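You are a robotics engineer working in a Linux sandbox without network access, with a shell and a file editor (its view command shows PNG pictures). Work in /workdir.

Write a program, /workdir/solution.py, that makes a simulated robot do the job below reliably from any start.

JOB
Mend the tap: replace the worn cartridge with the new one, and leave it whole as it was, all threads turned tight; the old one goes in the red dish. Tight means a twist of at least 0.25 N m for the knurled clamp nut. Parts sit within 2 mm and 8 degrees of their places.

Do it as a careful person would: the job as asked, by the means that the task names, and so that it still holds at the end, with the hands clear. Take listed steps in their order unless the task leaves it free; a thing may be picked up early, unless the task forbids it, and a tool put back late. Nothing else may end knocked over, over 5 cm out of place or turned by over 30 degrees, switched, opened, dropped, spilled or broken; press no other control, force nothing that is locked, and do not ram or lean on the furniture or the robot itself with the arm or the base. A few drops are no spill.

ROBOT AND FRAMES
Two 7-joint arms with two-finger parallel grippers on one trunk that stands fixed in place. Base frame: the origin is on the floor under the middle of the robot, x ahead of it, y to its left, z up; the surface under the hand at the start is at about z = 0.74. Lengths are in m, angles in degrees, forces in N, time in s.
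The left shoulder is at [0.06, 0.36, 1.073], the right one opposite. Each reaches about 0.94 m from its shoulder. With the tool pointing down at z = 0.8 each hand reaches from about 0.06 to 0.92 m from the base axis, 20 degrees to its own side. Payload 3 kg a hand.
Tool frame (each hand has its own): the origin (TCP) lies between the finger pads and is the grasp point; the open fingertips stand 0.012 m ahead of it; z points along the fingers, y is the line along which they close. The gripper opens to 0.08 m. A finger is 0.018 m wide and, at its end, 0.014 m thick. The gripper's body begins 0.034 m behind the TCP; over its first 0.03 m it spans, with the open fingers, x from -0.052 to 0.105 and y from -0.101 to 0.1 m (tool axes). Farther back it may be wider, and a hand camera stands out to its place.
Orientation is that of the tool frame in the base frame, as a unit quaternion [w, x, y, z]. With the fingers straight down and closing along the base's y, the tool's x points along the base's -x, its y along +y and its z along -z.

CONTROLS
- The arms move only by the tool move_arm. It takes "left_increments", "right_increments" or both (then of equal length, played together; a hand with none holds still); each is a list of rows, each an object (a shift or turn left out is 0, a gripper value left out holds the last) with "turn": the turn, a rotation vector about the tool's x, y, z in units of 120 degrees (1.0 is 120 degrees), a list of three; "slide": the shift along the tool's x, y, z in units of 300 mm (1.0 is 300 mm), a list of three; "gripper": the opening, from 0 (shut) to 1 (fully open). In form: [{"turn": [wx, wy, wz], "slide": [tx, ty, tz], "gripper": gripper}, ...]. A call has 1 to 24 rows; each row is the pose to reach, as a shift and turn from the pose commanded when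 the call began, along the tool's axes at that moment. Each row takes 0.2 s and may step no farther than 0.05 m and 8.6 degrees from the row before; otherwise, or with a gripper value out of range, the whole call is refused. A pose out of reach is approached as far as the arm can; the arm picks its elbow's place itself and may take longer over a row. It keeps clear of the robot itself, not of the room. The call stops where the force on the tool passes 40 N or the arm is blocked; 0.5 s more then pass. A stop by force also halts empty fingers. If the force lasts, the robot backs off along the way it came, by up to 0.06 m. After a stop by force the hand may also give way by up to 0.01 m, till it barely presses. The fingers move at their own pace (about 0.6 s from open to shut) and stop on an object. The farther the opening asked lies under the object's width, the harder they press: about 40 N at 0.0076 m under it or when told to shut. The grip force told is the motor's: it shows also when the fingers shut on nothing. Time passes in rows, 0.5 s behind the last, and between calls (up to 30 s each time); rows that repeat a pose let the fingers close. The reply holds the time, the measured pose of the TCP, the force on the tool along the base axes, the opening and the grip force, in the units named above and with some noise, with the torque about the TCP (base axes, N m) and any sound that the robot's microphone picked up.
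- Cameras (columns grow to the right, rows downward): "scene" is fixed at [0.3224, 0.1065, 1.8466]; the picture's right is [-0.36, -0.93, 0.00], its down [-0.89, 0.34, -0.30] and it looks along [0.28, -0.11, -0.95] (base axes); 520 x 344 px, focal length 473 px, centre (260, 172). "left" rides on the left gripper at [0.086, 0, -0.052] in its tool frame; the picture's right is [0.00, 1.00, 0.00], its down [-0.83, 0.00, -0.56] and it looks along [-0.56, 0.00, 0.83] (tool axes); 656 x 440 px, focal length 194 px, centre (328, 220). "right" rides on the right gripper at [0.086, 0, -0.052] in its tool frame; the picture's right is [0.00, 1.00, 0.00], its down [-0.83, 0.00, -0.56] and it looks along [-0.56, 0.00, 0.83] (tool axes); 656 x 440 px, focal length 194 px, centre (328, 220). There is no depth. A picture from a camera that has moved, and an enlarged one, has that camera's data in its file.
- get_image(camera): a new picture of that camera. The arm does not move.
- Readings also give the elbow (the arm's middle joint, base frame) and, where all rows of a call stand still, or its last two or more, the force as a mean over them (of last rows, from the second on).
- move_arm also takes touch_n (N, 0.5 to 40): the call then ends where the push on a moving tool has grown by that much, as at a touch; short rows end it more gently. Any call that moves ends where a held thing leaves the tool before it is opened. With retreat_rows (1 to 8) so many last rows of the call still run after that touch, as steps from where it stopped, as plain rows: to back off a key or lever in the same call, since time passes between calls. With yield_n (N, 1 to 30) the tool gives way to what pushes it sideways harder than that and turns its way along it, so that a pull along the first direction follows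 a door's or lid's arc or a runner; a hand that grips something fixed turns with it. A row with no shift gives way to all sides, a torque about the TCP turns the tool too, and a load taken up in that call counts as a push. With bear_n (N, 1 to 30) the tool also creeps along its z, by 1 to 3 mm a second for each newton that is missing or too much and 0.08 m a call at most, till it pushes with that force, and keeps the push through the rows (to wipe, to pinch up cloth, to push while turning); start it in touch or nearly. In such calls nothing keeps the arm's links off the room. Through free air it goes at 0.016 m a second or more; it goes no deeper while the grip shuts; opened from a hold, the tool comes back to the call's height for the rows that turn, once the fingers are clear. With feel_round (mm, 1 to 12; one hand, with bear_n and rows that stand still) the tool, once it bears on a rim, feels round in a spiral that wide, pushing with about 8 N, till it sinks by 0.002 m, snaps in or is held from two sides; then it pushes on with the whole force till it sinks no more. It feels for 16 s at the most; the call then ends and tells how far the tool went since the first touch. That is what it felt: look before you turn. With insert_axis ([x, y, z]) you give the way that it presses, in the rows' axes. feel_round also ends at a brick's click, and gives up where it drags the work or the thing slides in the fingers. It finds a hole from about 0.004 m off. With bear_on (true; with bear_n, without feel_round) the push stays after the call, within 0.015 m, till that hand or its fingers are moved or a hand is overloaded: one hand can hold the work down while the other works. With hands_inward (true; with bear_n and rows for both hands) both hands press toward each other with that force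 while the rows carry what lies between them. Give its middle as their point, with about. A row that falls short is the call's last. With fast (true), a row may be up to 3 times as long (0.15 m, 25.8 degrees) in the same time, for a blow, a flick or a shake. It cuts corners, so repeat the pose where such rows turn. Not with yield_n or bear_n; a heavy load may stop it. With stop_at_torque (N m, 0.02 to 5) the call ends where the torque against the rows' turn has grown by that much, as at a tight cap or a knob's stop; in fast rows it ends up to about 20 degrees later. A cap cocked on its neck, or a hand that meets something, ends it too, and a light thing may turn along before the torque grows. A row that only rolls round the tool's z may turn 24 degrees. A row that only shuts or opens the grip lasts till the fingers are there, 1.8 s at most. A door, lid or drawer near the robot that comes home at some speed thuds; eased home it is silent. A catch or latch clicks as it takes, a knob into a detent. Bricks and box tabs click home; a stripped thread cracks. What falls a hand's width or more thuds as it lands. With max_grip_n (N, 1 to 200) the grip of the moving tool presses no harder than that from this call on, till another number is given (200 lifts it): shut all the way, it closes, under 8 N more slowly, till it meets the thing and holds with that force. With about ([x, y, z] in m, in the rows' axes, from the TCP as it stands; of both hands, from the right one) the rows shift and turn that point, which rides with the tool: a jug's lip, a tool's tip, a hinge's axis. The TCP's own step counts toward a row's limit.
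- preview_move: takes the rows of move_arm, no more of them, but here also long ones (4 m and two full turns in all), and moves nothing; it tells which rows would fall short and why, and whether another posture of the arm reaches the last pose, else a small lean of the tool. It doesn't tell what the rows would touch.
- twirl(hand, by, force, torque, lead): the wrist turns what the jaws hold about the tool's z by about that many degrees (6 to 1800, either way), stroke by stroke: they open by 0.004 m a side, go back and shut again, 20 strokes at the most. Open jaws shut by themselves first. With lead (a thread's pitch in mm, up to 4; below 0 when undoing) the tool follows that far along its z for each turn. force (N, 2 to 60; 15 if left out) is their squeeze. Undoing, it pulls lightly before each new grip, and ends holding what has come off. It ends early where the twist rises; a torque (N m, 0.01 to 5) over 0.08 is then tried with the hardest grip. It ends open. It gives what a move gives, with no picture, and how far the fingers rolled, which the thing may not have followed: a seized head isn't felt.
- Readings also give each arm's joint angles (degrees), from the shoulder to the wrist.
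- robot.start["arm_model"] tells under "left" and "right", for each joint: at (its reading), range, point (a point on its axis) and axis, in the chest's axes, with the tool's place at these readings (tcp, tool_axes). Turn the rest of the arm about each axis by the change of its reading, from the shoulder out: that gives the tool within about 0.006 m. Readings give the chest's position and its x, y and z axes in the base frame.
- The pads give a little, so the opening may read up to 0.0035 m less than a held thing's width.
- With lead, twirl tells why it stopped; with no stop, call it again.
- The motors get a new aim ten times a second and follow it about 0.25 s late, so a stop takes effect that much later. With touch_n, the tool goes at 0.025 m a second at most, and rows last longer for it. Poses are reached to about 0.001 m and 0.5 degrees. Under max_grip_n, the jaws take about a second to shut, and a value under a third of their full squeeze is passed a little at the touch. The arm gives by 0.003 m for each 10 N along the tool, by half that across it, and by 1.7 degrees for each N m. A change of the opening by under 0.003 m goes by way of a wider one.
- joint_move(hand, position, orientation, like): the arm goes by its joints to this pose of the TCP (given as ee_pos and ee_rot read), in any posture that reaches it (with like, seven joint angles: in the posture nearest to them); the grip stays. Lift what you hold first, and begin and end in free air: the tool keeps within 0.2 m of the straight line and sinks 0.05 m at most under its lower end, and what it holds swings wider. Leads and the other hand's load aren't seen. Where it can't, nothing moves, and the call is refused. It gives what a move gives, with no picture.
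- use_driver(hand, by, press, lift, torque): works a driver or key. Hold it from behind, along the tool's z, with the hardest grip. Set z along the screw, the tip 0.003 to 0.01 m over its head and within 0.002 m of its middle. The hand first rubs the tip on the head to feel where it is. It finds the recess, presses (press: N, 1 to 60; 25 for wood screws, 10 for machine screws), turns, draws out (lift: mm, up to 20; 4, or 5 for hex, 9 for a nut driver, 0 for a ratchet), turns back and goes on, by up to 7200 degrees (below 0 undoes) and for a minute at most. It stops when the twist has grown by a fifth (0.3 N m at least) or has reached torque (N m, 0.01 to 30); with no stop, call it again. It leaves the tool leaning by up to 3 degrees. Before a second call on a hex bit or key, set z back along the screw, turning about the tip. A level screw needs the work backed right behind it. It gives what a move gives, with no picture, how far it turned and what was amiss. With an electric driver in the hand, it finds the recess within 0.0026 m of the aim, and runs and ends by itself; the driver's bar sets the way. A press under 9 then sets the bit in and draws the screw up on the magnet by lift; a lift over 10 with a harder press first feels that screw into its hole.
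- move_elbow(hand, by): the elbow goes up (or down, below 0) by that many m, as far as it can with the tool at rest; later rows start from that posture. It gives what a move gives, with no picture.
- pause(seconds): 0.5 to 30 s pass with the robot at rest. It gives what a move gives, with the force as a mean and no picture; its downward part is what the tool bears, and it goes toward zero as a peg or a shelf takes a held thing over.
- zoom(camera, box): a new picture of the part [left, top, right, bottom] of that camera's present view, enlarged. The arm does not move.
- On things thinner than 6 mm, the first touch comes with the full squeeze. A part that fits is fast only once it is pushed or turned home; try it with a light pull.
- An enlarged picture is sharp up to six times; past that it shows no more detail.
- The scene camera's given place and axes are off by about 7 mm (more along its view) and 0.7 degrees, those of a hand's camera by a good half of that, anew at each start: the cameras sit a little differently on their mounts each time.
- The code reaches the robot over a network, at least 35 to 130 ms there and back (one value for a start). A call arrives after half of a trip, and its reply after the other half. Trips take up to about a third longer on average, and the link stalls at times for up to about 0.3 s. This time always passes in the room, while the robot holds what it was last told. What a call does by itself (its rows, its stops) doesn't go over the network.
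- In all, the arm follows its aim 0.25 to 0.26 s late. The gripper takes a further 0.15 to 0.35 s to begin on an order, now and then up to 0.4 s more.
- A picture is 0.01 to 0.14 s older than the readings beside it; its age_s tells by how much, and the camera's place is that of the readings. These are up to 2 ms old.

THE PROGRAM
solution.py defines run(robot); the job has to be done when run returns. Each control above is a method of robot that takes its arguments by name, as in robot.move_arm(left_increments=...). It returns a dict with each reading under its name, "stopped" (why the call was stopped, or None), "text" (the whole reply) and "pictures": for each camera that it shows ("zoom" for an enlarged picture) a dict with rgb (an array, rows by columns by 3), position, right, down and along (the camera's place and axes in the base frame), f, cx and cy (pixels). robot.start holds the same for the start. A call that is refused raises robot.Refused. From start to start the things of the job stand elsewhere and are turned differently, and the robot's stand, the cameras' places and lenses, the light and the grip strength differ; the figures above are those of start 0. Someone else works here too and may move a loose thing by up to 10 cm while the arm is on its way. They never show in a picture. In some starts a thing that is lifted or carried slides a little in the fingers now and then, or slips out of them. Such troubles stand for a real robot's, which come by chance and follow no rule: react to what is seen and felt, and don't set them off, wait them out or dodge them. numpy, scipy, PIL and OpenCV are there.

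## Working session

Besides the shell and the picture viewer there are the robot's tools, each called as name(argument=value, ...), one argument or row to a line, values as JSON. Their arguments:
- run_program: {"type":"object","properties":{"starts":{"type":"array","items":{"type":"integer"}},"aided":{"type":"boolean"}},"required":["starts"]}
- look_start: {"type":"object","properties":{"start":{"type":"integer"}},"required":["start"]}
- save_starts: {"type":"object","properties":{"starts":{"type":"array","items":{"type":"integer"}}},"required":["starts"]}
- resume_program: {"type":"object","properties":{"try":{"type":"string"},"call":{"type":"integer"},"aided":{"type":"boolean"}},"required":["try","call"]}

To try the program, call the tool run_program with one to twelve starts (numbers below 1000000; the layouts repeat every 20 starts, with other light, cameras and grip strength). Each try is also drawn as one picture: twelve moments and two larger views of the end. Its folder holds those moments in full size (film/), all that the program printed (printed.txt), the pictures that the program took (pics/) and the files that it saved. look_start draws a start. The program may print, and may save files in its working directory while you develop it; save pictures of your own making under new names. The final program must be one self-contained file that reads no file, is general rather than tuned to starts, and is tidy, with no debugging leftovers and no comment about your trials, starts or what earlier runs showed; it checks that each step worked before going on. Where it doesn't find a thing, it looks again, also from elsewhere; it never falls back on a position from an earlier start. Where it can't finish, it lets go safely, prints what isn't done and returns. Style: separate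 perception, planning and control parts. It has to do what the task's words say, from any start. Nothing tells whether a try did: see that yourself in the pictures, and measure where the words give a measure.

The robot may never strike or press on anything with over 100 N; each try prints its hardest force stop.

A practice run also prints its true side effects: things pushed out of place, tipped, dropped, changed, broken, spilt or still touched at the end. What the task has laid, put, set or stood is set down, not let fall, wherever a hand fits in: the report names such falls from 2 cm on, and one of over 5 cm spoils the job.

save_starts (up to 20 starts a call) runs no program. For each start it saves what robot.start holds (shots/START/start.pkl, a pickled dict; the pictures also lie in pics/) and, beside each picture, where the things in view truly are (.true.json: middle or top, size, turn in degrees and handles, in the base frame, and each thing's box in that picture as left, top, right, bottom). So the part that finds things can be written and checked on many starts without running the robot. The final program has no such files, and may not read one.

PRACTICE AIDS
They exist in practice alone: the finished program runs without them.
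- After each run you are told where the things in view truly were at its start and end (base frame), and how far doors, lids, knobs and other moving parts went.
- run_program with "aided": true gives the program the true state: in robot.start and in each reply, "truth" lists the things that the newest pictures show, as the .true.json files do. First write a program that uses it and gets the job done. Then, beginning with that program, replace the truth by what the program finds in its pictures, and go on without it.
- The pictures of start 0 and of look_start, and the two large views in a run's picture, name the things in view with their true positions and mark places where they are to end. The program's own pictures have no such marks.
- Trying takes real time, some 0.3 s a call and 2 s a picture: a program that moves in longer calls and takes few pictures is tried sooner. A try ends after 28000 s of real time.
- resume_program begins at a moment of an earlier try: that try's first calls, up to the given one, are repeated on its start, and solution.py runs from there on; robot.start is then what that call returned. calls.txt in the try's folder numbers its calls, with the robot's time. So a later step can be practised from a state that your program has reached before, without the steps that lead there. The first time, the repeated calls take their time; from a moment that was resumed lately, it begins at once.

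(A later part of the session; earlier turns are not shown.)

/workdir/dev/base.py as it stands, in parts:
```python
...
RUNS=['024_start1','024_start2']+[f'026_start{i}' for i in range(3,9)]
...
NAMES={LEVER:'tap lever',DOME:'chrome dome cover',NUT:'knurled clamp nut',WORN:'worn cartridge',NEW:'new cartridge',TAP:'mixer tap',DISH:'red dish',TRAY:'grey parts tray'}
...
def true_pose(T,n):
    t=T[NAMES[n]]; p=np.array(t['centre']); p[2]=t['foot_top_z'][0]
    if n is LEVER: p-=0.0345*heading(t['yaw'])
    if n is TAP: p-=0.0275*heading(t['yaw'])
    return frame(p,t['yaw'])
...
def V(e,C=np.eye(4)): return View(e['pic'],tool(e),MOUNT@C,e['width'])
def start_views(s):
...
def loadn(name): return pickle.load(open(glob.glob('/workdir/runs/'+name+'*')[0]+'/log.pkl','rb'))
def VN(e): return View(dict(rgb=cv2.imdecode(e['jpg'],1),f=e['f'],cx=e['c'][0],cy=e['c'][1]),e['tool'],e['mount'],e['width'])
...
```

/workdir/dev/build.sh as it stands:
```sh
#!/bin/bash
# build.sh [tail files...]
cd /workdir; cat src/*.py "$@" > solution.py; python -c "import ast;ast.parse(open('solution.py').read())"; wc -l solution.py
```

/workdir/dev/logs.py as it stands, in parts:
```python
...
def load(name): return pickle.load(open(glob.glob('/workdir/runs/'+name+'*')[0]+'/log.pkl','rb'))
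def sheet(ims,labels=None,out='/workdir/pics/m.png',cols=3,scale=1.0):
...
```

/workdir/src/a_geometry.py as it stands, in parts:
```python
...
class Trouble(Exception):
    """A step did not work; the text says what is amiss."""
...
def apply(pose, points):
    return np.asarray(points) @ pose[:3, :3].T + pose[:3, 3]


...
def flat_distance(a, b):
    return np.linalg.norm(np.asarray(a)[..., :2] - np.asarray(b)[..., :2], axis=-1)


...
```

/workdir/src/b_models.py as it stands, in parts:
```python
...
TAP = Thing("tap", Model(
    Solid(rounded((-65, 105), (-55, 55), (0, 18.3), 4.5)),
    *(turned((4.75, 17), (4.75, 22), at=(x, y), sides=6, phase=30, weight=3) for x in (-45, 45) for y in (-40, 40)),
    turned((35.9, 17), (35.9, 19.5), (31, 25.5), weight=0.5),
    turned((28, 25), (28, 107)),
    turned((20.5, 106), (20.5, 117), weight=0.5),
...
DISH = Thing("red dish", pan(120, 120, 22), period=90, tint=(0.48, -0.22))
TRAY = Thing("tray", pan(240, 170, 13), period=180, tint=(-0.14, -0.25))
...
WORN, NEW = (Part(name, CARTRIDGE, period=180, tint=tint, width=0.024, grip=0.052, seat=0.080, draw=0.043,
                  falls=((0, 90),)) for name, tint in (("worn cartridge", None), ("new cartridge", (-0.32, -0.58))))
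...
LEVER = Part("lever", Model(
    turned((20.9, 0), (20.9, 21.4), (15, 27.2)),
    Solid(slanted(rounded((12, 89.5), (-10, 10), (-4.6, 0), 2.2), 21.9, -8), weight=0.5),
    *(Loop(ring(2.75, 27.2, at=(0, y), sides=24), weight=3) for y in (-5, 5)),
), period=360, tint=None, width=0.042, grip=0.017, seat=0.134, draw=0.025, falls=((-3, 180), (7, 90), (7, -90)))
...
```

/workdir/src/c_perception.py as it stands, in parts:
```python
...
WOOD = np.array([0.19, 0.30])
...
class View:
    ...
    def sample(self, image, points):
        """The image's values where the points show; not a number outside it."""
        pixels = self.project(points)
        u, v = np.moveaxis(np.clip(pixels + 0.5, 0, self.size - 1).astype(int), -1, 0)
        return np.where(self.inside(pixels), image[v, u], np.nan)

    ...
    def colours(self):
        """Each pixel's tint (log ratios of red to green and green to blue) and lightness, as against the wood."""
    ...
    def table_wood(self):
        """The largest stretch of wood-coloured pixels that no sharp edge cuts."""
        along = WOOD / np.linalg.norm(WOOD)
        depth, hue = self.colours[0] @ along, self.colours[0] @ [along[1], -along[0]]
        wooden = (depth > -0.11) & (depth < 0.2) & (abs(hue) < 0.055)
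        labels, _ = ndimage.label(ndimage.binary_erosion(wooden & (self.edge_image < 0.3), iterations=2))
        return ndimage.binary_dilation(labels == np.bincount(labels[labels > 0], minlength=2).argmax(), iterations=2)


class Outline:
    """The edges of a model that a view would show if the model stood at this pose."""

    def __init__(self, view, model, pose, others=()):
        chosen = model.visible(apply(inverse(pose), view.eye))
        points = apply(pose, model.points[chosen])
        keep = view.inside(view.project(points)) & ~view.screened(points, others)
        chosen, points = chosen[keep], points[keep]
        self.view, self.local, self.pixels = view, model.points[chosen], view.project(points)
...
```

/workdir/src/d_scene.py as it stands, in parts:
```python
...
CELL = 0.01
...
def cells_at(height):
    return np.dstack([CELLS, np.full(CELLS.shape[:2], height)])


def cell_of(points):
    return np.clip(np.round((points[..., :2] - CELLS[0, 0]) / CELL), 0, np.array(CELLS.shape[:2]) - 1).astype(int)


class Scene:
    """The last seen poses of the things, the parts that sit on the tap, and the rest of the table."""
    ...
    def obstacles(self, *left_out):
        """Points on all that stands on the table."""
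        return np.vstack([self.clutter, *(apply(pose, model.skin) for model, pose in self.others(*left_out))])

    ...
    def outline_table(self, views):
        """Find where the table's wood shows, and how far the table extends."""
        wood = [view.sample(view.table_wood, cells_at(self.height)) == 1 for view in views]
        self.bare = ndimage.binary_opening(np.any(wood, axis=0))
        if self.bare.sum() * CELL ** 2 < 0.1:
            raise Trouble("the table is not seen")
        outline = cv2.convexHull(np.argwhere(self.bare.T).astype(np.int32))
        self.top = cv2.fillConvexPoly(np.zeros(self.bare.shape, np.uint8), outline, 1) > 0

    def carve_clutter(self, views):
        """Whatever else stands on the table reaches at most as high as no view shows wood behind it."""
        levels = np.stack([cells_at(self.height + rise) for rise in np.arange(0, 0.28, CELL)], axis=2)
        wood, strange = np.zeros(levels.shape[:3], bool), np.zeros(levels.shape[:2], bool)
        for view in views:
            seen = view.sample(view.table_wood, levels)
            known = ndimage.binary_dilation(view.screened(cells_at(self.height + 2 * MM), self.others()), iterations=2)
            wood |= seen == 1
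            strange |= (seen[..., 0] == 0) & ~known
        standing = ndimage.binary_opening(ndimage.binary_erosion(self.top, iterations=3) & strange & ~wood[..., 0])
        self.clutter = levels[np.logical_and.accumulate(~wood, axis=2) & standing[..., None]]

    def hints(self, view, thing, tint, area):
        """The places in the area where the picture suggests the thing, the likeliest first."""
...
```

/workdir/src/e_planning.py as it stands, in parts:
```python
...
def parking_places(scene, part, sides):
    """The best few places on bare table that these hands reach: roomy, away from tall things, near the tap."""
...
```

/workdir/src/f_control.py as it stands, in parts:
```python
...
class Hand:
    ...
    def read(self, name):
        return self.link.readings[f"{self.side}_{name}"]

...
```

```bash
cd /workdir && cat dev/t15.py dev/t17.py dev/map.py dev/show.py; ls runs; ls shots | head -50
```

```text
from base import *
sets=[(r,[V(e) for e in load(r)[:2]],{**load(r)[2]['truth'],**load(r)[1]['truth']}) for r in RUNS]+[(s,*start_views(s)) for s in (0,9,10,11,12,13,14,15,16,17,18,19)]
ims=[];lab=[];maps=[]; TI={}
for name,vs,T in sets:
    S=Scene(); S.map_table(vs); S.clutter=S.clutter[:0]; line=f'{name}'.ljust(11)
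    for th,n in((TAP,6),(DISH,3),(TRAY,8),(NEW,6)):
        if NAMES[th] not in T: continue
        tp=true_pose(T,th); c=apply(tp,[.02*(th is TAP),0,0])
        line+=f' | {th.name[:4]}'
        for v in vs:
            d=[flat_distance(h,c) for h in itertools.islice(S.hints(v,th,S.top),10)]+[9]; ok=[i for i,x in enumerate(d) if x<(.03 if th is NEW else .07)]; k=ok[0] if ok else int(np.argmin(d))
            line+=f' #{k} {min(d[k],.999)*1000:3.0f}'
        pts={TAP:[[.08,.04,.018],[.08,-.04,.018],[-.055,0,.018],[0,.047,.018],[0,-.047,.018]],DISH:[[0,0,.004]],TRAY:[[0,0,.004],[.05,0,.004],[-.05,0,.004]],NEW:[[0,0,.015]]}[th]
        for v in vs:
            p=apply(tp,pts); t=[np.nanmedian(v.sample(v.colours[0][...,i],p)) for i in(0,1)]
            TI.setdefault(th.name,[]).append(t)
        S.loose[th]=tp
    print(line); S.map_table(vs)
    im=np.zeros((*S.bare.shape,3)); im[S.top]=60; im[S.bare]=(0,110,0)
    for p in S.obstacles():
        i,j=int(round((p[0]-.25)/CELL)),int(round((p[1]+.8)/CELL))
        if 0<=i<im.shape[0] and 0<=j<im.shape[1]: im[i,j]=(255,max(im[i,j,1] if im[i,j,0]==255 else 0,(p[2]-.74)*900),0)
    maps.append(cv2.resize(im[::-1,::-1],None,fx=3,fy=3,interpolation=cv2.INTER_NEAREST)); lab.append(name)
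sheet(maps,lab,cols=4)
for k,v in TI.items(): print(k,np.nanpercentile(v,[10,50,90],axis=0).T.round(2).tolist())
from base import *
D=loadn('028'); vs=[VN(e) for e in D['log'] if e['f']<200][3:5]+[V(e) for r in ('026_start6','026_start7') for e in load(r)[:1]]
ims=[]
for v in vs:
    along = WOOD / np.linalg.norm(WOOD); depth, hue = v.colours[0] @ along, v.colours[0] @ [along[1], -along[0]]
    ims+=[v.rgb,np.dstack([(depth>-.11)*255,(abs(hue)<.055)*128+(depth<.2)*100,(v.edge_image>.3)*255]),v.rgb*v.table_wood[...,None]]
sheet(ims,cols=3,scale=.8)
from base import *
maps=[];lab=[]
for name in sys.argv[1:]:
  for d in sorted(glob.glob('/workdir/runs/'+name+'*')):
    D=pickle.load(open(d+'/log.pkl','rb')); es=[e for e in D['log'] if 'clamp nut' in e['loose'] and not e['held']] or D['log'][-1:]; S=scene_of(es[0],D)
    im=np.zeros((*S.bare.shape,3)); im[S.top]=60; im[S.bare]=(0,110,0)
    for p in S.obstacles():
        i,j=cell_of(p); im[i,j]=(255,max(im[i,j,1] if im[i,j,0]==255 else 0,(p[2]-.74)*900),0)
    maps.append(cv2.resize(im[::-1,::-1],None,fx=3,fy=3,interpolation=cv2.INTER_NEAREST)); lab.append(d[14:])
sheet(maps,lab,cols=4)
from base import *
# show.py run call call ... [-raw]
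D=loadn(sys.argv[1]); ims=[];lab=[]; raw='-raw' in sys.argv
calls=[]
for a in sys.argv[2:]:
    if a[0]=='-': continue
    calls+=range(int(a.split('-')[0]),int(a.split('-')[-1])+1)
for e in D['log']:
    if e['call'] in calls:
        v=VN(e); S=scene_of(e)
        ims.append(draw(v,[(THINGS[e['thing']].model,e['pose'],S.others(THINGS[e['thing']]) if e['kind']!='fit_held' else [])]) if 'kind' in e and not raw else v.rgb); lab.append(f"{e['call']} {e.get('kind','')} {e.get('thing','')} {e.get('score',0):.2f}")
n=len(ims); sheet(ims,lab,cols=2 if n<=4 else 3 if n<=9 else 4,scale=1 if n<=6 else .85 if n<=9 else .7)
002_start0
003_start0
004_start0
005_start0
006_start0
007_start0
008_start0
009_start0
010_start0
011_start0
012_start0
013_start0
014_start0
015_start0
016_start0
017_start0
018_start0
019_start0
020_start0
021_start0
022_start0
023_start0
024_start1
024_start2
025_start2
026_start3
026_start4
026_start5
026_start6
026_start7
026_start8
027_start3
028_start0
0
1
10
11
12
13
14
15
16
17
18
19
2
3
4
5
6
7
8
9
```

```bash
cd /workdir/dev && cat logs.py | head -40; cat > t17.py <<'E'
from base import *
D=loadn('028'); vs=[VN(e) for e in D['log'] if e['f']<200][3:5]+[V(e) for r in ('026_start6','026_start7') for e in load(r)[:1]]
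ims=[]
for v in vs:
    along = WOOD / np.linalg.norm(WOOD); depth, hue = v.colours[0] @ along, v.colours[0] @ [along[1], -along[0]]
    L=v.colours[1]; g=np.hypot(*np.gradient(cv2.GaussianBlur(L,(0,0),1.0)))
    wooden=(depth>-.11)&(depth<.2)&(abs(hue)<.055)
    ims+=[v.rgb,np.dstack([wooden*200,(g>0.025)*255,(v.edge_image>.7)*255]),np.dstack([np.clip(128+L*200,0,255)]*3)*wooden[...,None]]
sheet(ims,cols=3,scale=.8)
E
python t17.py
```

```text
import pickle,glob,numpy as np,cv2
from PIL import Image,ImageDraw
def load(name): return pickle.load(open(glob.glob('/workdir/runs/'+name+'*')[0]+'/log.pkl','rb'))
def sheet(ims,labels=None,out='/workdir/pics/m.png',cols=3,scale=1.0):
    ims=[Image.fromarray(np.clip(i,0,255).astype(np.uint8)).convert('RGB') for i in ims]
    W=int(max(i.width for i in ims)*scale);H=int(max(i.height for i in ims)*scale)
    M=Image.new('RGB',(W*min(cols,len(ims)),H*((len(ims)+cols-1)//cols)))
    for k,i in enumerate(ims):
        if scale!=1: i=i.resize((int(i.width*scale),int(i.height*scale)),Image.LANCZOS)
        if labels: ImageDraw.Draw(i).text((4,4),str(labels[k]),fill=(255,255,0))
        M.paste(i,(W*(k%cols),H*(k//cols)))
    M.save(out)
```

View /workdir/pics/m.png

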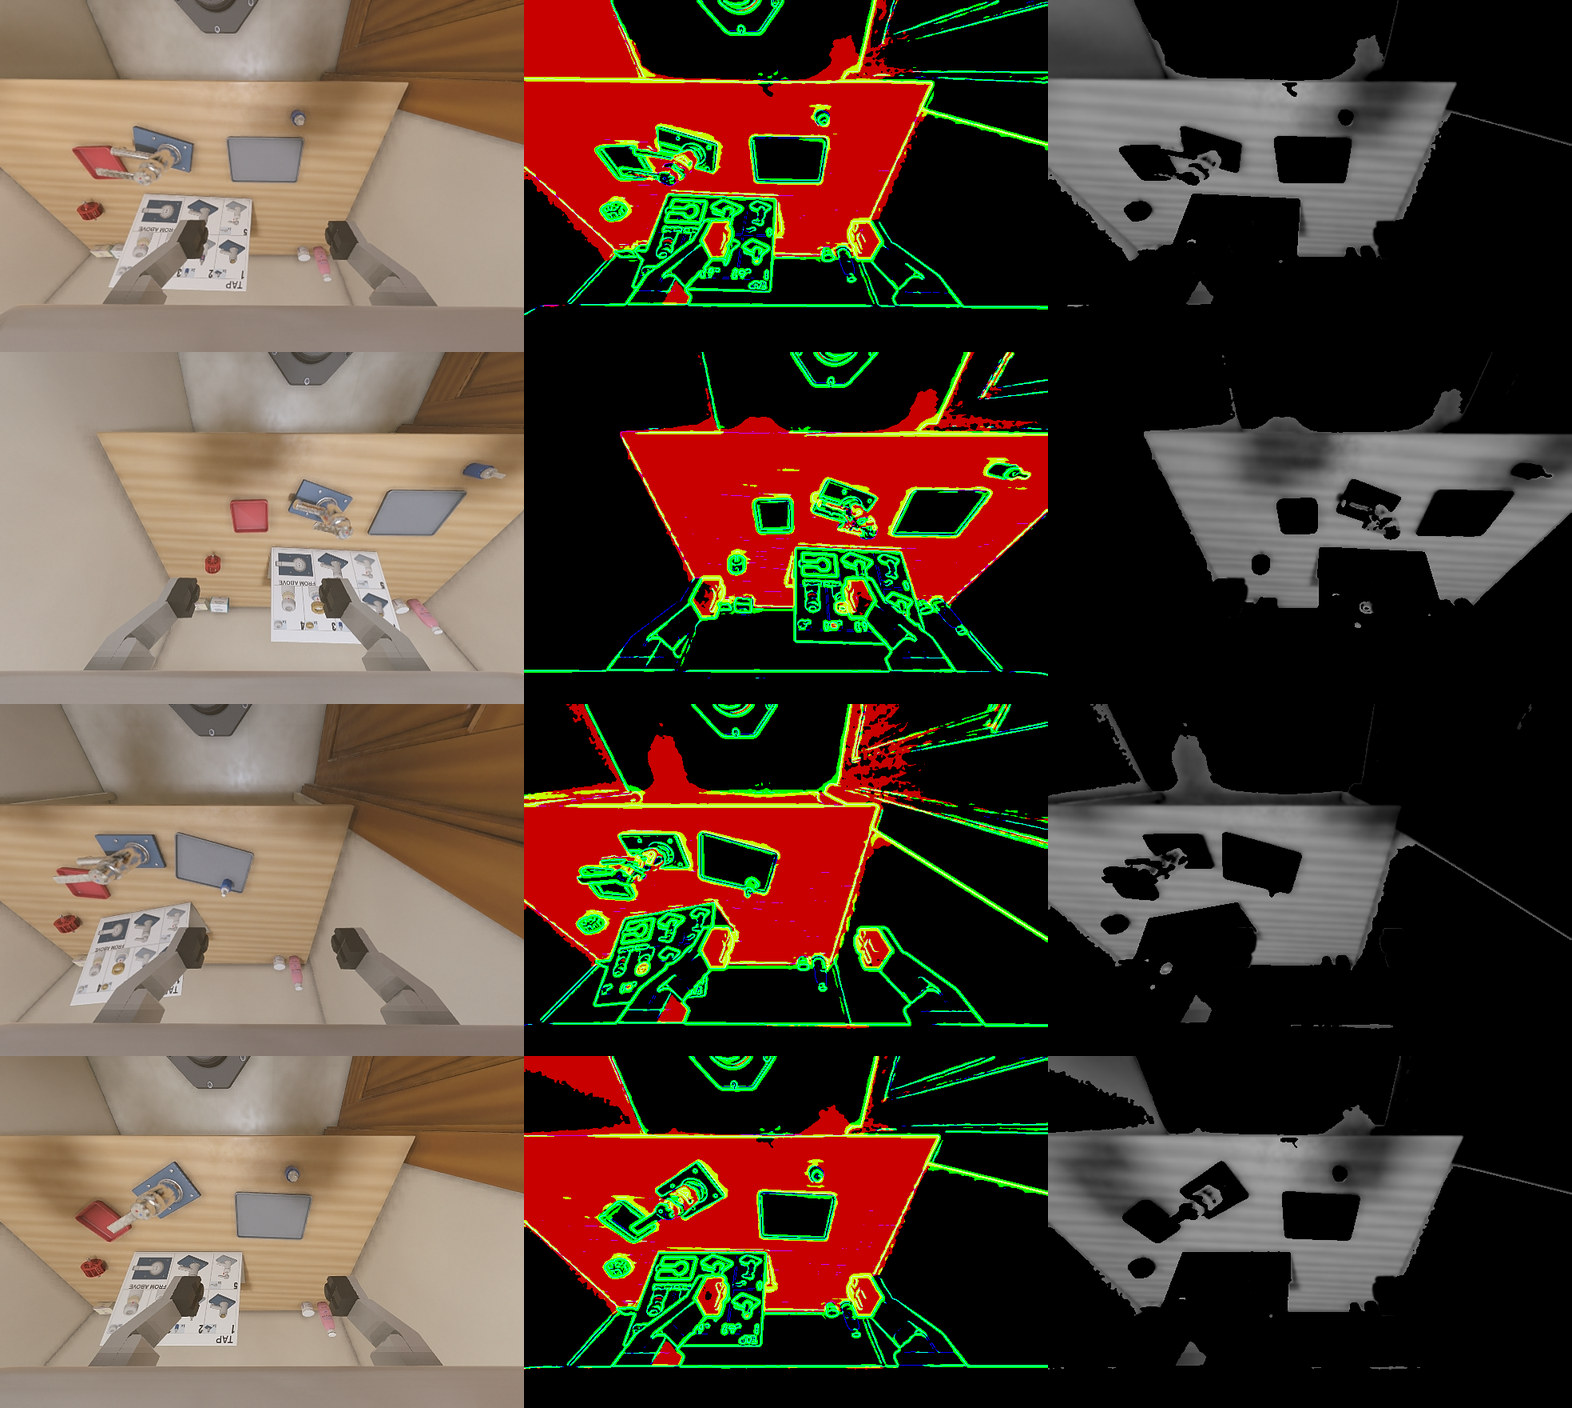

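```bash
cd /workdir && python - <<'E'
import re
p='src/c_perception.py'; s=open(p).read()
old=s[s.index('        """The largest stretch of wood-coloured'):s.index('class Outline')]
new='''        """The largest stretch of wood-coloured pixels that no step in lightness cuts."""
        tints, lightness = self.colours
        along = WOOD / np.linalg.norm(WOOD)
        depth, hue = tints @ along, tints @ [along[1], -along[0]]
        smooth = ndimage.gaussian_gradient_magnitude(lightness, 1) < 0.025
        wooden = (depth > -0.11) & (depth < 0.2) & (abs(hue) < 0.055)
        labels, _ = ndimage.label(ndimage.binary_erosion(wooden & smooth))
        largest = labels == np.bincount(labels[labels > 0], minlength=2).argmax()
        return ndimage.binary_dilation(largest, iterations=4, mask=wooden)


'''
s=s.replace(old,new); open(p,'w').write(s)
E
cd dev; cat > t15.py <<'E'
from base import *
sets=[(r,[V(e) for e in load(r)[:2]],{**load(r)[2]['truth'],**load(r)[1]['truth']}) for r in RUNS]+[(s,*start_views(s)) for s in (0,9,10,11,12,13,14,15,16,17,18,19)]
ims=[];lab=[];maps=[]
for name,vs,T in sets:
    S=Scene(); S.outline_table(vs); line=f'{name}'.ljust(11)
    for th,n in((TAP,6),(DISH,3),(TRAY,8),(NEW,6)):
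        if NAMES[th] not in T: continue
        tp=true_pose(T,th); c=apply(tp,[.02*(th is TAP),0,0])
        line+=f' | {th.name[:4]}'
        for v in vs:
            d=[flat_distance(h,c) for h in itertools.islice(S.hints(v,th,th.tint,S.top),10)]+[9]; ok=[i for i,x in enumerate(d) if x<(.03 if th is NEW else .07)]; k=ok[0] if ok else int(np.argmin(d))
            line+=f' #{k} {min(d[k],.999)*1000:3.0f}'
        S.loose[th]=tp
    print(line); S.carve_clutter(vs)
    im=np.zeros((*S.bare.shape,3)); im[S.top]=60; im[S.bare]=(0,110,0)
    for p in S.obstacles():
        i,j=cell_of(p); im[i,j]=(255,max(im[i,j,1] if im[i,j,0]==255 else 0,(p[2]-.74)*900),0)
    for c,p in parking_places(S,LEVER,['right']): im[tuple(cell_of(p))]=(0,255,255)
    for c,p in parking_places(S,LEVER,['left']): im[tuple(cell_of(p))]=(255,255,255)
    maps.append(cv2.resize(im[::-1,::-1],None,fx=2.5,fy=2.5,interpolation=cv2.INTER_NEAREST)); lab.append(name)
sheet(maps,lab,cols=4)
E
python t15.py
```

```text
024_start1  | tap #0  54 #1  51 | red  #0  14 #0  10 | tray #0  27 #0   8 | new  #6  10 #0   2
024_start2  | tap #0  54 #0  41 | red  #0  13 #0   3 | tray #0  11 #0   6 | new  #0  12 #0  10
026_start3  | tap #0  39 #1  40 | red  #0  14 #0  18 | tray #0  11 #0  21 | new  #1   6 #0  11
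026_start4  | tap #0  58 #2  43 | red  #0  17 #0   8 | tray #0  15 #0  21 | new  #0   9 #0   1
026_start5  | tap #0  56 #0  39 | red  #0  18 #0  14 | tray #0  12 #0  38 | new  #9 376 #0   7
026_start6  | tap #0  55 #0  38 | red  #0  23 #0   1 | tray #0   9 #0  13 | new  #0   7 #0   3
026_start7  | tap #1  56 #1  45 | red  #0   9 #0   4 | tray #0   9 #0  12 | new  #1 319 #0   6
026_start8  | tap #0  43 #0  33 | red  #0  11 #0   5 | tray #0  10 #0  14 | new  #0   6 #0   6
0           | tap #0  56 #0  37 | red  #0  11 #0   9 | tray #0  45 #0  65 | new  #5   4 #0  11
9           | tap #1  44 #1  51 | red  #0   5 #0  24 | tray #1  55 #2  65 | new  #2   5 #0   5
10          | tap #0  47 #0  40 | red  #0   6 #0  10 | tray #0  38 #0  52 | new  #3   7 #0   8
11          | tap #0  52 #0  45 | red  #0  16 #0   7 | tray #0  24 #0  33 | new  #2 259 #0   5
12          | tap #0  56 #0  36 | red  #0  12 #0   5 | tray #0  21 #0   1 | new  #7  16 #0   3
13          | tap #1  48 #1  38 | red  #0  11 #0   7 | new  #0   4 #0   6
14          | tap #0  50 #0  40 | red  #0   7 #0   7 | tray #0  54 #0  54 | new  #0  10 #2  20
15          | tap #0  36 #0  36 | red  #0   4 #0  12 | tray #0  30 #0  43 | new  #1   6 #0   6
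16          | tap #0  54 #0  50 | red  #0   9 #0   5 | tray #0  51 #9  33 | new  #2  13 #0   5
17          | tap #1  55 #1  49 | red  #0   6 #0  14 | tray #0  22 #0  43 | new  #1  10 #0  10
18          | tap #0  60 #0  40 | red  #0  15 #0   9 | tray #0  25 #0  41 | new  #6   6 #0   6
19          | tap #1  48 #0  39 | red  #0  24 #0  14 | tray #0  43 #0  43 | new  #3 220 #4 236
```

View /workdir/pics/m.png

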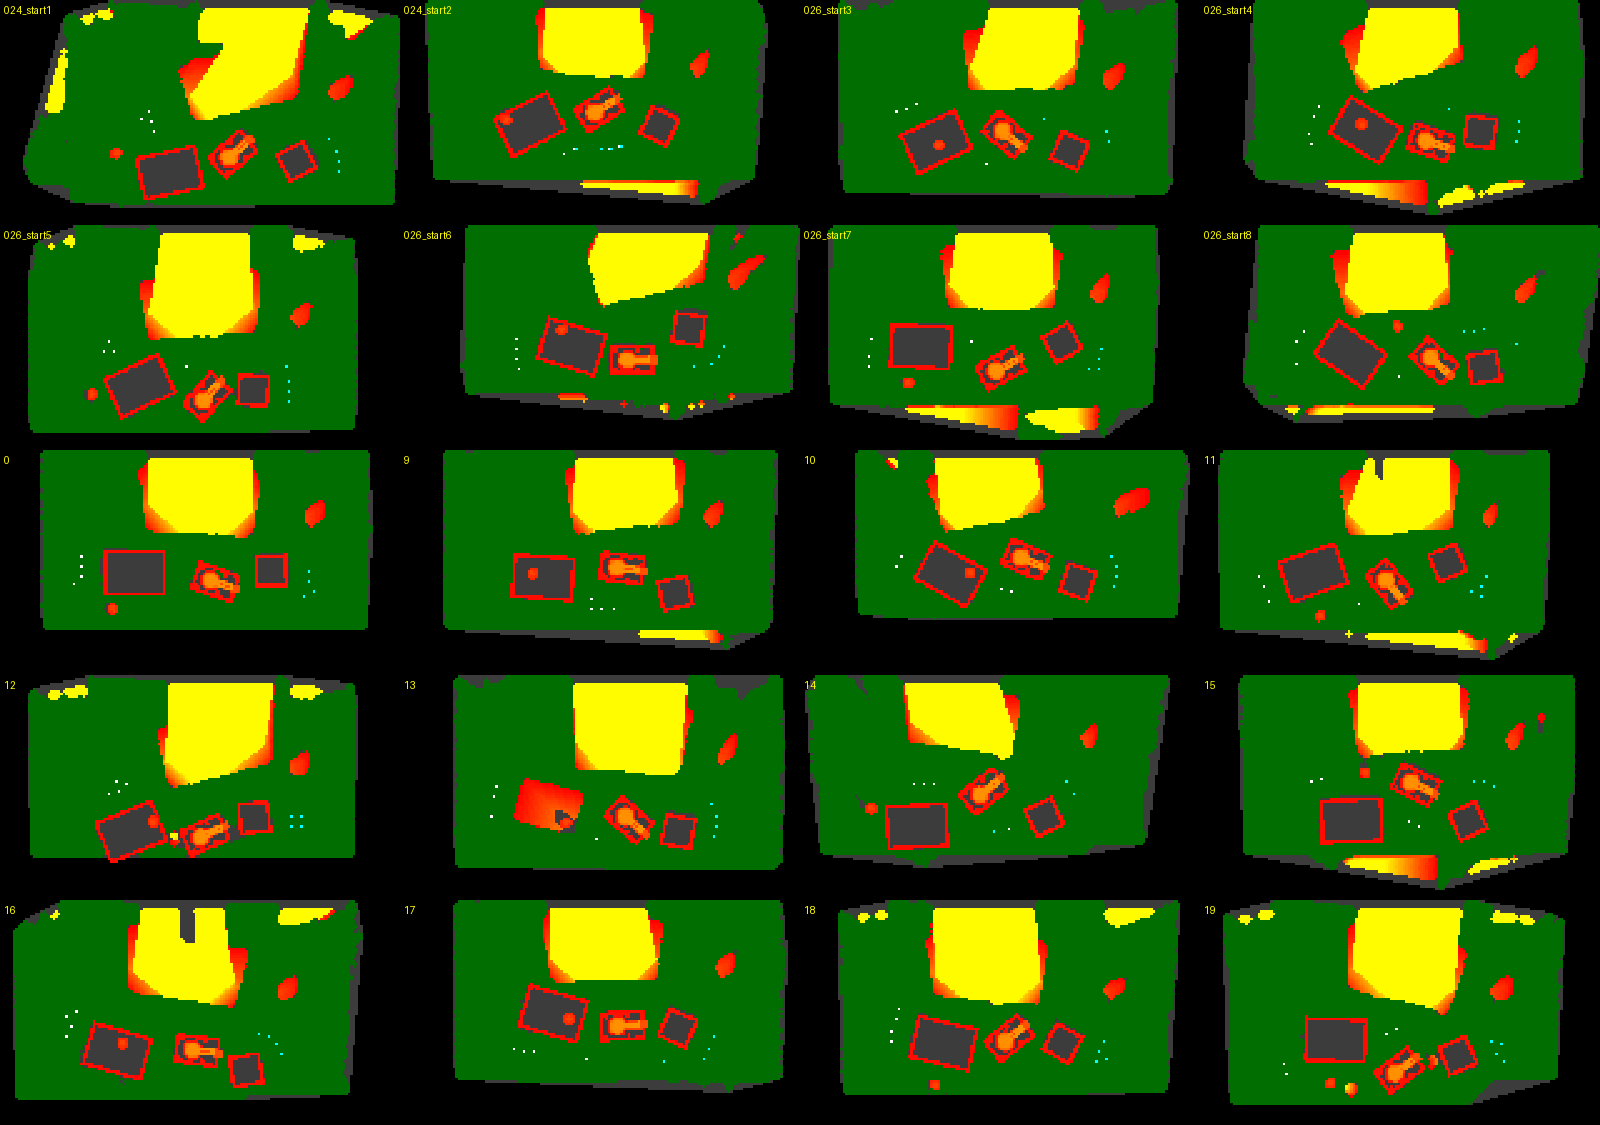

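```bash
cd /workdir && python - <<'E'
p='src/d_scene.py'; s=open(p).read()
old=s[s.index('        wood = [view.sample(view.table_wood, cells_at(self.height)) == 1 for view in views]'):s.index('    def carve_clutter')]
new='''        cells = cells_at(self.height)
        wood = np.array([view.sample(view.table_wood, cells) == 1 for view in views])
        lit = np.array([view.sample(view.colours[1], cells) > -0.17 for view in views])
        sure = ndimage.binary_opening((wood & lit).any(axis=0), iterations=2)
        if sure.sum() * CELL ** 2 < 0.1:
            raise Trouble("the table is not seen")
        outline = cv2.convexHull(np.argwhere(sure.T).astype(np.int32))
        self.top = cv2.fillConvexPoly(np.zeros(sure.shape, np.uint8), outline, 1) > 0
        self.bare = wood.any(axis=0) & self.top

'''
s=s.replace(old,new)
s=s.replace("        standing = ndimage.binary_opening(ndimage.binary_erosion(self.top, iterations=3) & strange & ~wood[..., 0])\n",
"        strange &= ndimage.binary_erosion(self.top, iterations=3) & ~wood[..., 0]\n        standing = ndimage.binary_opening(strange, np.ones((4, 4)))\n")
open(p,'w').write(s)
E
cd dev; python t15.py | cut -c1-120
```

```text
024_start1  | tap #0  54 #1  51 | red  #0  14 #0  10 | tray #0  23 #0   8 | new  #6  10 #0   2
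024_start2  | tap #0  54 #0  41 | red  #0  13 #0   3 | tray #0  11 #0   6 | new  #0  12 #0  10
026_start3  | tap #0  39 #1  40 | red  #0  14 #0  18 | tray #0  11 #0  21 | new  #1   6 #0  11
026_start4  | tap #0  58 #2  43 | red  #0  17 #0   8 | tray #0  15 #0  21 | new  #0   9 #0   1
026_start5  | tap #0  56 #0  39 | red  #0  18 #0  14 | tray #0  12 #0  38 | new  #9 376 #0   7
026_start6  | tap #0  55 #0  38 | red  #0  23 #0   1 | tray #0   9 #0  13 | new  #0   7 #0   3
026_start7  | tap #1  56 #1  45 | red  #0   9 #0   4 | tray #0   9 #0  12 | new  #1 319 #0   6
026_start8  | tap #0  43 #0  33 | red  #0  11 #0   5 | tray #0  10 #0  14 | new  #0   6 #0   6
0           | tap #0  56 #0  37 | red  #0  11 #0   9 | tray #0  45 #0  65 | new  #5   4 #0  11
9           | tap #1  44 #1  51 | red  #0   5 #0  24 | tray #1  55 #2  65 | new  #2   5 #0   5
10          | tap #0  47 #0  40 | red  #0   6 #0  10 | tray #0  38 #0  52 | new  #3   7 #0   8
11          | tap #0  52 #0  45 | red  #0  16 #0   7 | tray #0  24 #0  33 | new  #2 259 #0   5
12          | tap #0  56 #0  36 | red  #0  12 #0   5 | tray #0  21 #0   1 | new  #7  16 #0   3
13          | tap #1  48 #1  38 | red  #0  11 #0   7 | new  #0   4 #0   6
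14          | tap #0  50 #0  40 | red  #0   7 #0   7 | tray #0  54 #0  54 | new  #0  10 #2  20
15          | tap #0  36 #0  36 | red  #0   4 #0  12 | tray #0  30 #0  43 | new  #1   6 #0   6
16          | tap #0  54 #0  50 | red  #0   9 #0   5 | tray #0  51 #9  33 | new  #2  13 #0   5
17          | tap #1  55 #1  49 | red  #0   6 #0  14 | tray #0  22 #0  43 | new  #1  10 #0  10
18          | tap #0  60 #0  40 | red  #0  15 #0   9 | tray #0  25 #0  41 | new  #6   6 #0   6
19          | tap #1  48 #0  39 | red  #0  24 #0  14 | tray #0  43 #0  43 | new  #3 220 #4 236
```

View /workdir/pics/m.png

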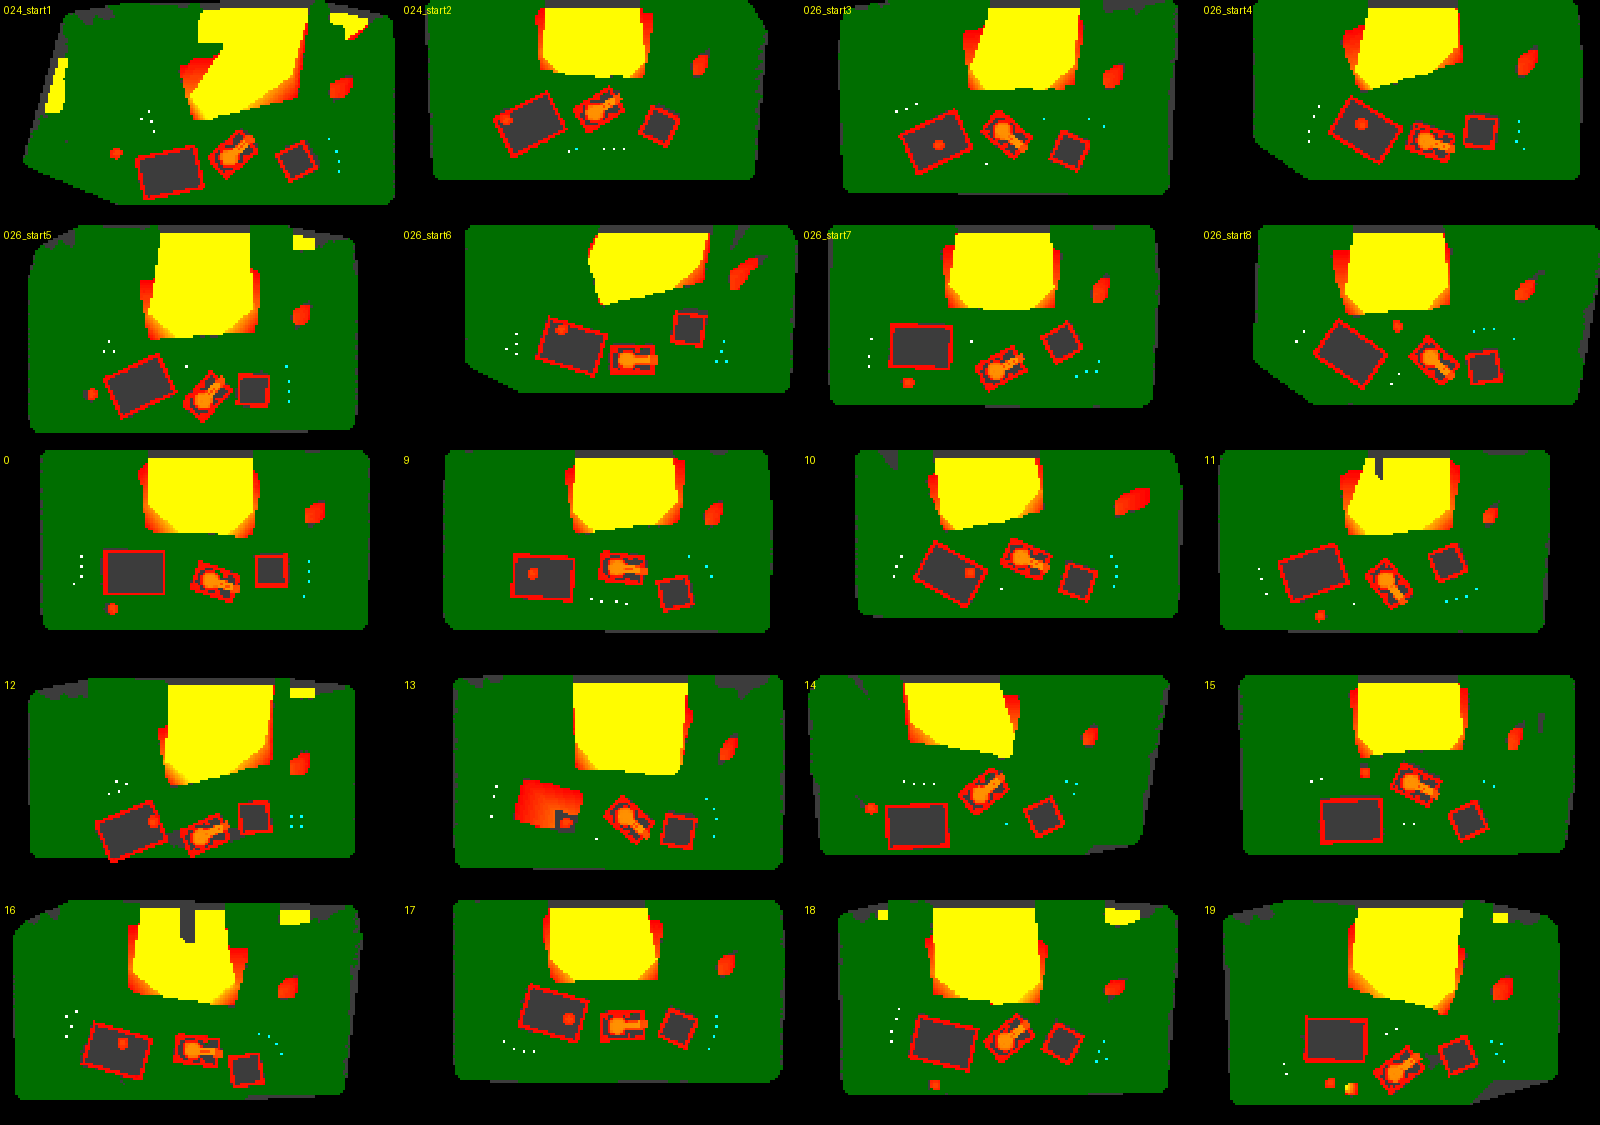

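```bash
cd /workdir && dev/build.sh dev/tail.py
```

```text
1383 solution.py
```

run_program(
  starts=[1,2,3,4,5,6,7,8,9,10,11,12],
  aided=true,
)

```text
start 1: the program ran to its end; ended at 1135 s after 365 calls; force stops 0; side effects: none; picture: runs/029_start1/film.png
truly, at the start (base frame, m): mixer tap middle [0.534, -0.141, 0.798], turned -49.0 degrees; new cartridge middle [0.532, 0.33, 0.777], turned -6.0 degrees; chrome dome cover middle [0.516, -0.121, 0.859], turned -49.0 degrees; tap lever middle [0.538, -0.146, 0.892], turned -49.0 degrees; mixer scrap top [0.5, -0.39, 0.744], turned -62.0 degrees; red dish middle [0.5, -0.39, 0.751], turned -62.0 degrees; tap leaflet middle [0.799, -0.163, 0.873], turned -77.0 degrees; grey parts tray middle [0.454, 0.117, 0.746], turned -78.0 degrees
truly, at the end (base frame, m): mixer tap middle [0.532, -0.142, 0.798], turned -50.0 degrees; new cartridge middle [0.514, -0.121, 0.856], turned -50.0 degrees; chrome dome cover middle [0.514, -0.121, 0.859], turned -50.0 degrees; tap lever middle [0.536, -0.147, 0.892], turned -50.0 degrees; worn cartridge middle [0.503, -0.389, 0.78], turned -140.0 degrees; mixer scrap top [0.5, -0.39, 0.744], turned -62.0 degrees; red dish middle [0.5, -0.39, 0.751], turned -62.0 degrees

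      #340 t=1092 play ['touch_n'] p=[0.4406, -0.2506, 0.7569] F=[0.3, -0.2, -0.6] Tz=0.0 w=0.0417 g=35.1  stopped in row 6 (right hand): the force on the tool changed by as much as was asked; the commanded pose now l 
      #341 t=1093 set_fingers [] p=[0.4406, -0.2505, 0.7569] F=[0.1, -1.6, 0.0] Tz=0.01 w=0.0719 g=0.1   
   #343 fit_again lever s=0.42 p=[ 0.441  -0.2509  0.7397] yaw=-120.3 tilt=0.0  err [ 0.8 -0.3 -1.2] tyaw -120.0 ttilt 0 (0.6s)
Trying to fit the lever: it does not go onto its seat.
#343 t=1096 fit ['lever'] right
#343 t=1096 pick ['lever'] right
   #345 fit_again lever s=0.43 p=[ 0.4412 -0.2509  0.7397] yaw=-120.4 tilt=0.0  err [ 1.  -0.2 -1.2] tyaw -120.0 ttilt 0 (0.6s)
      #347 t=1103 play ['touch_n'] p=[0.4415, -0.2513, 0.756] F=[1.1, -0.3, 1.1] Tz=0.0 w=0.0719 g=0.0   
   #348 fit_again lever s=0.43 p=[ 0.4405 -0.2507  0.7397] yaw=-119.9 tilt=0.0  err [ 0.5 -0.2 -1.2] tyaw -120.0 ttilt 0 (0.5s)
      #349 t=1105 set_fingers [] p=[0.4414, -0.2513, 0.756] F=[-0.7, -0.8, 0.0] Tz=0.0 w=0.0417 g=36.0   
      #350 t=1108 play ['touch_n'] p=[0.4415, -0.2514, 0.7756] F=[0.0, 0.3, -1.0] Tz=0.0 w=0.0417 g=36.4   
#351 t=1110 seat [] right
   #353 fit_again tap s=0.38 p=[ 0.5149 -0.1206  0.7397] yaw=-49.8 tilt=0.0  err [0.4 0.8 0.2] tyaw -50.0 ttilt 0 (0.6s)
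   #355 fit_held lever s=0.39 p=[ 0.5155 -0.1198  0.9046] yaw=-50.3 tilt=0.3 change [0.  0.  0.1] [ 0.1 -0.   0.2] hold [ 0.  -0.  16.3] err [ 0.2  0.1 -1.3] tyaw -51.0 ttilt 0 (0.3s)
      #356 t=1118 play ['touch_n'] p=[0.5158, -0.121, 0.9074] F=[0.0, 0.3, -0.9] Tz=-0.01 w=0.0417 g=36.0  stopped in row 7 (right hand): the force on the tool changed by as much as was asked; the commanded pose now l 
      #357 t=1123 play ['bear_n', 'feel_round'] p=[0.5139, -0.1207, 0.8901] F=[0.1, 0.2, -0.1] Tz=-0.04 w=0.0417 g=36.6 snap stopped in row 3 (right hand): it sank and bears again, or is held from two sides; the commanded pose is now t 
      #358 t=1124 set_fingers [] p=[0.5139, -0.1206, 0.89] F=[-0.6, 0.6, 0.2] Tz=0.03 w=0.0719 g=0.0   
   #359 fit_on_tap lever s=0.36 p=[ 0.5143 -0.1211  0.8741] yaw=-49.4 tilt=0.1 gap [-0.7 -0.5  0.3] err [ 0.4  0.1 -0.9] tyaw -50.0 ttilt 0 (0.2s)
#360 t=1126 finish [] right
   #362 fit_again worn cartridge s=0.43 p=[ 0.5034 -0.3893  0.7437] yaw=-139.8 tilt=0.0  err [ 0.4 -0.3 -0. ] tyaw -140.0 ttilt 0 (0.5s)
   #363 fit_again red dish s=0.27 p=[ 0.5003 -0.3908  0.7397] yaw=28.7 tilt=0.0  err [ 0.3 -0.8 -0.3] tyaw -62.0 ttilt 0 (0.4s)
The tap is mended.

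start 2: the program ran to its end; ended at 554 s after 410 calls; force stops 0; side effects: none; picture: runs/029_start2/film.png
truly, at the start (base frame, m): mixer tap middle [0.71, -0.006, 0.798], turned -58.0 degrees; new cartridge middle [0.667, 0.37, 0.78], turned -98.0 degrees; chrome dome cover middle [0.696, 0.017, 0.859], turned -58.0 degrees; tap lever middle [0.714, -0.012, 0.892], turned -58.0 degrees; mixer scrap top [0.64, -0.243, 0.744], turned -116.0 degrees; red dish middle [0.64, -0.243, 0.751], turned -116.0 degrees
truly, at the end (base frame, m): mixer tap middle [0.71, -0.006, 0.798], turned -58.0 degrees; new cartridge middle [0.667, 0.37, 0.78], turned -98.0 degrees; chrome dome cover middle [0.54, 0.109, 0.752], turned -60.0 degrees; knurled clamp nut middle [0.55, 0.511, 0.747], turned -20.0 degrees; tap lever middle [0.544, -0.131, 0.758], turned -80.0 degrees; worn cartridge middle [0.539, -0.35, 0.777], turned -140.0 degrees; mixer scrap top [0.64, -0.243, 0.744], turned -116.0 degrees; red dish middle [0.64, -0.243, 0.751], turned -116.0 degrees; paddle wheel middle [0.875, -0.395, 0.769], turned -100.0 degrees; grey parts tray middle [0.649, 0.276, 0.746], turned -63.0 degrees
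=61.5 tilt=0.0  err [-4.7  1.5 -0.8] tyaw -116.0 ttilt 0 (0.5s)
   #401 fit_again red dish s=0.18 p=[ 0.6392 -0.2425  0.7392] yaw=62.8 tilt=0.0  err [-0.8  0.5 -0.8] tyaw -116.0 ttilt 0 (0.4s)
Trying to put the worn cartridge in the red dish: the red dish is not where it was.
#401 t=541 park [] right
   #404 fit_held worn cartridge s=0.40 p=[ 0.5406 -0.3509  0.7603] yaw=-139.9 tilt=0.2 change [ 0.   0.2 -0.3] [ 0.   0.  -0.1] hold [-0.7  0.1 51.7] err [-0.3  0.1 -0.4] tyaw -140.0 ttilt 0 (0.3s)
      #405 t=548 play ['touch_n'] p=[0.5392, -0.3501, 0.7996] F=[0.5, 0.5, -1.0] Tz=0.01 w=0.0238 g=27.8   
      #406 t=549 play ['touch_n'] p=[0.5391, -0.3504, 0.7912] F=[-0.3, 0.2, -0.2] Tz=0.01 w=0.0238 g=27.9  stopped in row 6 (right hand): the force on the tool changed by as much as was asked; the commanded pose now l 
      #407 t=551 set_fingers [] p=[0.5391, -0.3504, 0.7912] F=[-0.6, 0.1, -1.1] Tz=-0.01 w=0.0538 g=0.0   
   #410 fit_again worn cartridge s=0.36 p=[ 0.5393 -0.3496  0.7392] yaw=-139.6 tilt=0.0  err [ 0.3  0.4 -1.5] tyaw -140.0 ttilt 0 (0.5s)
#410 t=554 park [] right
Traceback (most recent call last):
  File "solution.py", line 1380, in run
    try: _run(robot)
         ~~~~^^^^^^^
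  File "solution.py", line 1323, in run
    job.give_up()
    ~~~~~~~~~~~^^
  File "solution.py", line 1307, in give_up
    action()
    ~~~~~~^^
  File "solution.py", line 1305, in <lambda>
    for action in ([lambda: self.park([self.hand.side])] * 2 if self.hand.part else []) + [self.withdraw]:
                            ~~~~~~~~~^^^^^^^^^^^^^^^^^^
  File "solution.py", line 1372, in g
    print(f"#{_N[0]} t={self.link.readings['t']:.0f} {name}",[x.name for x in a if isinstance(x,Thing)],self.hand.side); return f(self,*a,**k)
                                                                                                                                ~^^^^^^^^^^^^^
  File "solution.py", line 1200, in park
    self.set_down(plan_setting(self.scene, hand.part, hand.side, hand.hold, places))
                  ~~~~~~~~~~~~^^^^^^^^^^^^^^^^^^^^^^^^^^^^^^^^^^^^^^^^^^^^^^^^^^^^^
  File "solution.py", line 798, in plan_setting
    cost += hand_cost(side, pose @ inverse(hold), part, obstacles, scene.height)
            ~~~~~~~~~^^^^^^^^^^^^^^^^^^^^^^^^^^^^^^^^^^^^^^^^^^^^^^^^^^^^^^^^^^^
  File "solution.py", line 743, in hand_cost
    hand = gripper(round(part.opening / MM))
                         ^^^^^^^^^^^^
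AttributeError: 'NoneType' object has no attribute 'opening'

start 3: the program ran to its end; ended at 834 s after 399 calls; force stops 0; side effects: mixer lever is still touched; picture: runs/029_start3/film.png
truly, at the start (base frame, m): mixer tap middle [0.604, -0.035, 0.798], turned -130.0 degrees; new cartridge middle [0.566, 0.241, 0.78], turned 132.0 degrees; chrome dome cover middle [0.622, -0.014, 0.859], turned -130.0 degrees; tap lever middle [0.6, -0.041, 0.892], turned -130.0 degrees; mixer scrap top [0.542, -0.284, 0.744], turned -114.0 degrees; red dish middle [0.542, -0.284, 0.751], turned -114.0 degrees; grey parts tray middle [0.578, 0.251, 0.746], turned -65.0 degrees
truly, at the end (base frame, m): mixer tap middle [0.604, -0.035, 0.798], turned -130.0 degrees; new cartridge middle [0.622, -0.014, 0.856], turned 50.0 degrees; chrome dome cover middle [0.621, -0.014, 0.859], turned -115.0 degrees; tap lever middle [0.599, -0.043, 0.956], turned -130.0 degrees; worn cartridge middle [0.542, -0.284, 0.78], turned -121.0 degrees; mixer scrap top [0.542, -0.284, 0.744], turned -114.0 degrees; tap leaflet middle [0.888, -0.09, 0.873], turned -87.0 degrees; grey parts tray middle [0.578, 0.251, 0.746], turned -65.0 degrees; red dish middle [0.542, -0.284, 0.751], turned -114.0 degrees
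0.5735 0.0924 0.7397] yaw=8.5 tilt=0.0  err [ -3.8 131.4   0.2] tyaw -130.0 ttilt 0 (1.1s)
   #385 fit_around tap s=0.08 p=[0.621  0.2017 0.7437] yaw=-151.2 tilt=0.0  err [ -6.7 223.6   4.2] tyaw -130.0 ttilt 0 (1.1s)
   #389 fit_around tap s=0.09 p=[ 0.631  -0.0115  0.7397] yaw=149.3 tilt=0.0  err [ 3.7 37.3  0.2] tyaw -130.0 ttilt 0 (1.2s)
   #390 fit_around tap s=0.09 p=[0.6056 0.252  0.7437] yaw=-68.4 tilt=0.0  err [ 11.6 261.9   4.2] tyaw -130.0 ttilt 0 (1.2s)
   #391 fit_around tap s=0.11 p=[0.6052 0.2526 0.7437] yaw=-68.1 tilt=0.0  err [ 11.3 262.5   4.2] tyaw -130.0 ttilt 0 (1.1s)
   #392 fit_around tap s=0.07 p=[ 0.6232 -0.1516  0.7397] yaw=-120.7 tilt=0.0  err [   5.3 -139.8    0.2] tyaw -130.0 ttilt 0 (1.1s)
   #393 fit_around tap s=0.06 p=[0.6572 0.1145 0.7397] yaw=149.0 tilt=0.0  err [ 30.  163.4   0.2] tyaw -130.0 ttilt 0 (1.2s)
   #394 fit_around tap s=0.12 p=[0.5472 0.0491 0.7397] yaw=-31.1 tilt=0.0  err [-33.7  70.1   0.2] tyaw -130.0 ttilt 0 (1.2s)
   #397 fit_around tap s=0.39 p=[ 0.6199 -0.0151  0.7397] yaw=-129.7 tilt=0.0  err [-1.3 -0.9  0.2] tyaw -130.0 ttilt 0 (1.2s)
#397 t=830 seat [] right
   #399 fit_again tap s=0.00 p=[ 0.6103 -0.0247  0.7397] yaw=-129.7 tilt=0.0  err [-10.9 -10.5   0.2] tyaw -130.0 ttilt 0 (0.2s)
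Trying to fit the lever: the tap is not where it was.
#399 t=834 park [] right
Traceback (most recent call last):
  File "solution.py", line 1380, in run
    try: _run(robot)
         ~~~~^^^^^^^
  File "solution.py", line 1323, in run
    job.give_up()
    ~~~~~~~~~~~^^
  File "solution.py", line 1307, in give_up
    action()
    ~~~~~~^^
  File "solution.py", line 1305, in <lambda>
    for action in ([lambda: self.park([self.hand.side])] * 2 if self.hand.part else []) + [self.withdraw]:
                            ~~~~~~~~~^^^^^^^^^^^^^^^^^^
  File "solution.py", line 1372, in g
    print(f"#{_N[0]} t={self.link.readings['t']:.0f} {name}",[x.name for x in a if isinstance(x,Thing)],self.hand.side); return f(self,*a,**k)
                                                                                                                                ~^^^^^^^^^^^^^
  File "solution.py", line 1199, in park
    places = list(parking_places(self.scene, hand.part, sides))
  File "solution.py", line 814, in parking_places
    + flat_distance(CELLS, scene.loose[TAP][:3, 3]))
                           ~~~~~~~~~~~^^^^^
KeyError: Thing(name='tap', model=<<run_path>.Model object at 0x7f38a27ecc20>, period=360, tint=(-0.24, -0.36))

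start 4: the program ran to its end; ended at 562 s after 221 calls; force stops 0; side effects: none; picture: runs/029_start4/film.png
truly, at the start (base frame, m): mixer tap middle [0.574, -0.135, 0.798], turned -108.0 degrees; new cartridge middle [0.649, 0.149, 0.78], turned 89.0 degrees; chrome dome cover middle [0.583, -0.108, 0.859], turned -108.0 degrees; tap lever middle [0.572, -0.141, 0.892], turned -108.0 degrees; mixer scrap top [0.617, -0.324, 0.744], turned -98.0 degrees; grey parts tray middle [0.624, 0.135, 0.746], turned -122.0 degrees; red dish middle [0.617, -0.324, 0.751], turned -98.0 degrees
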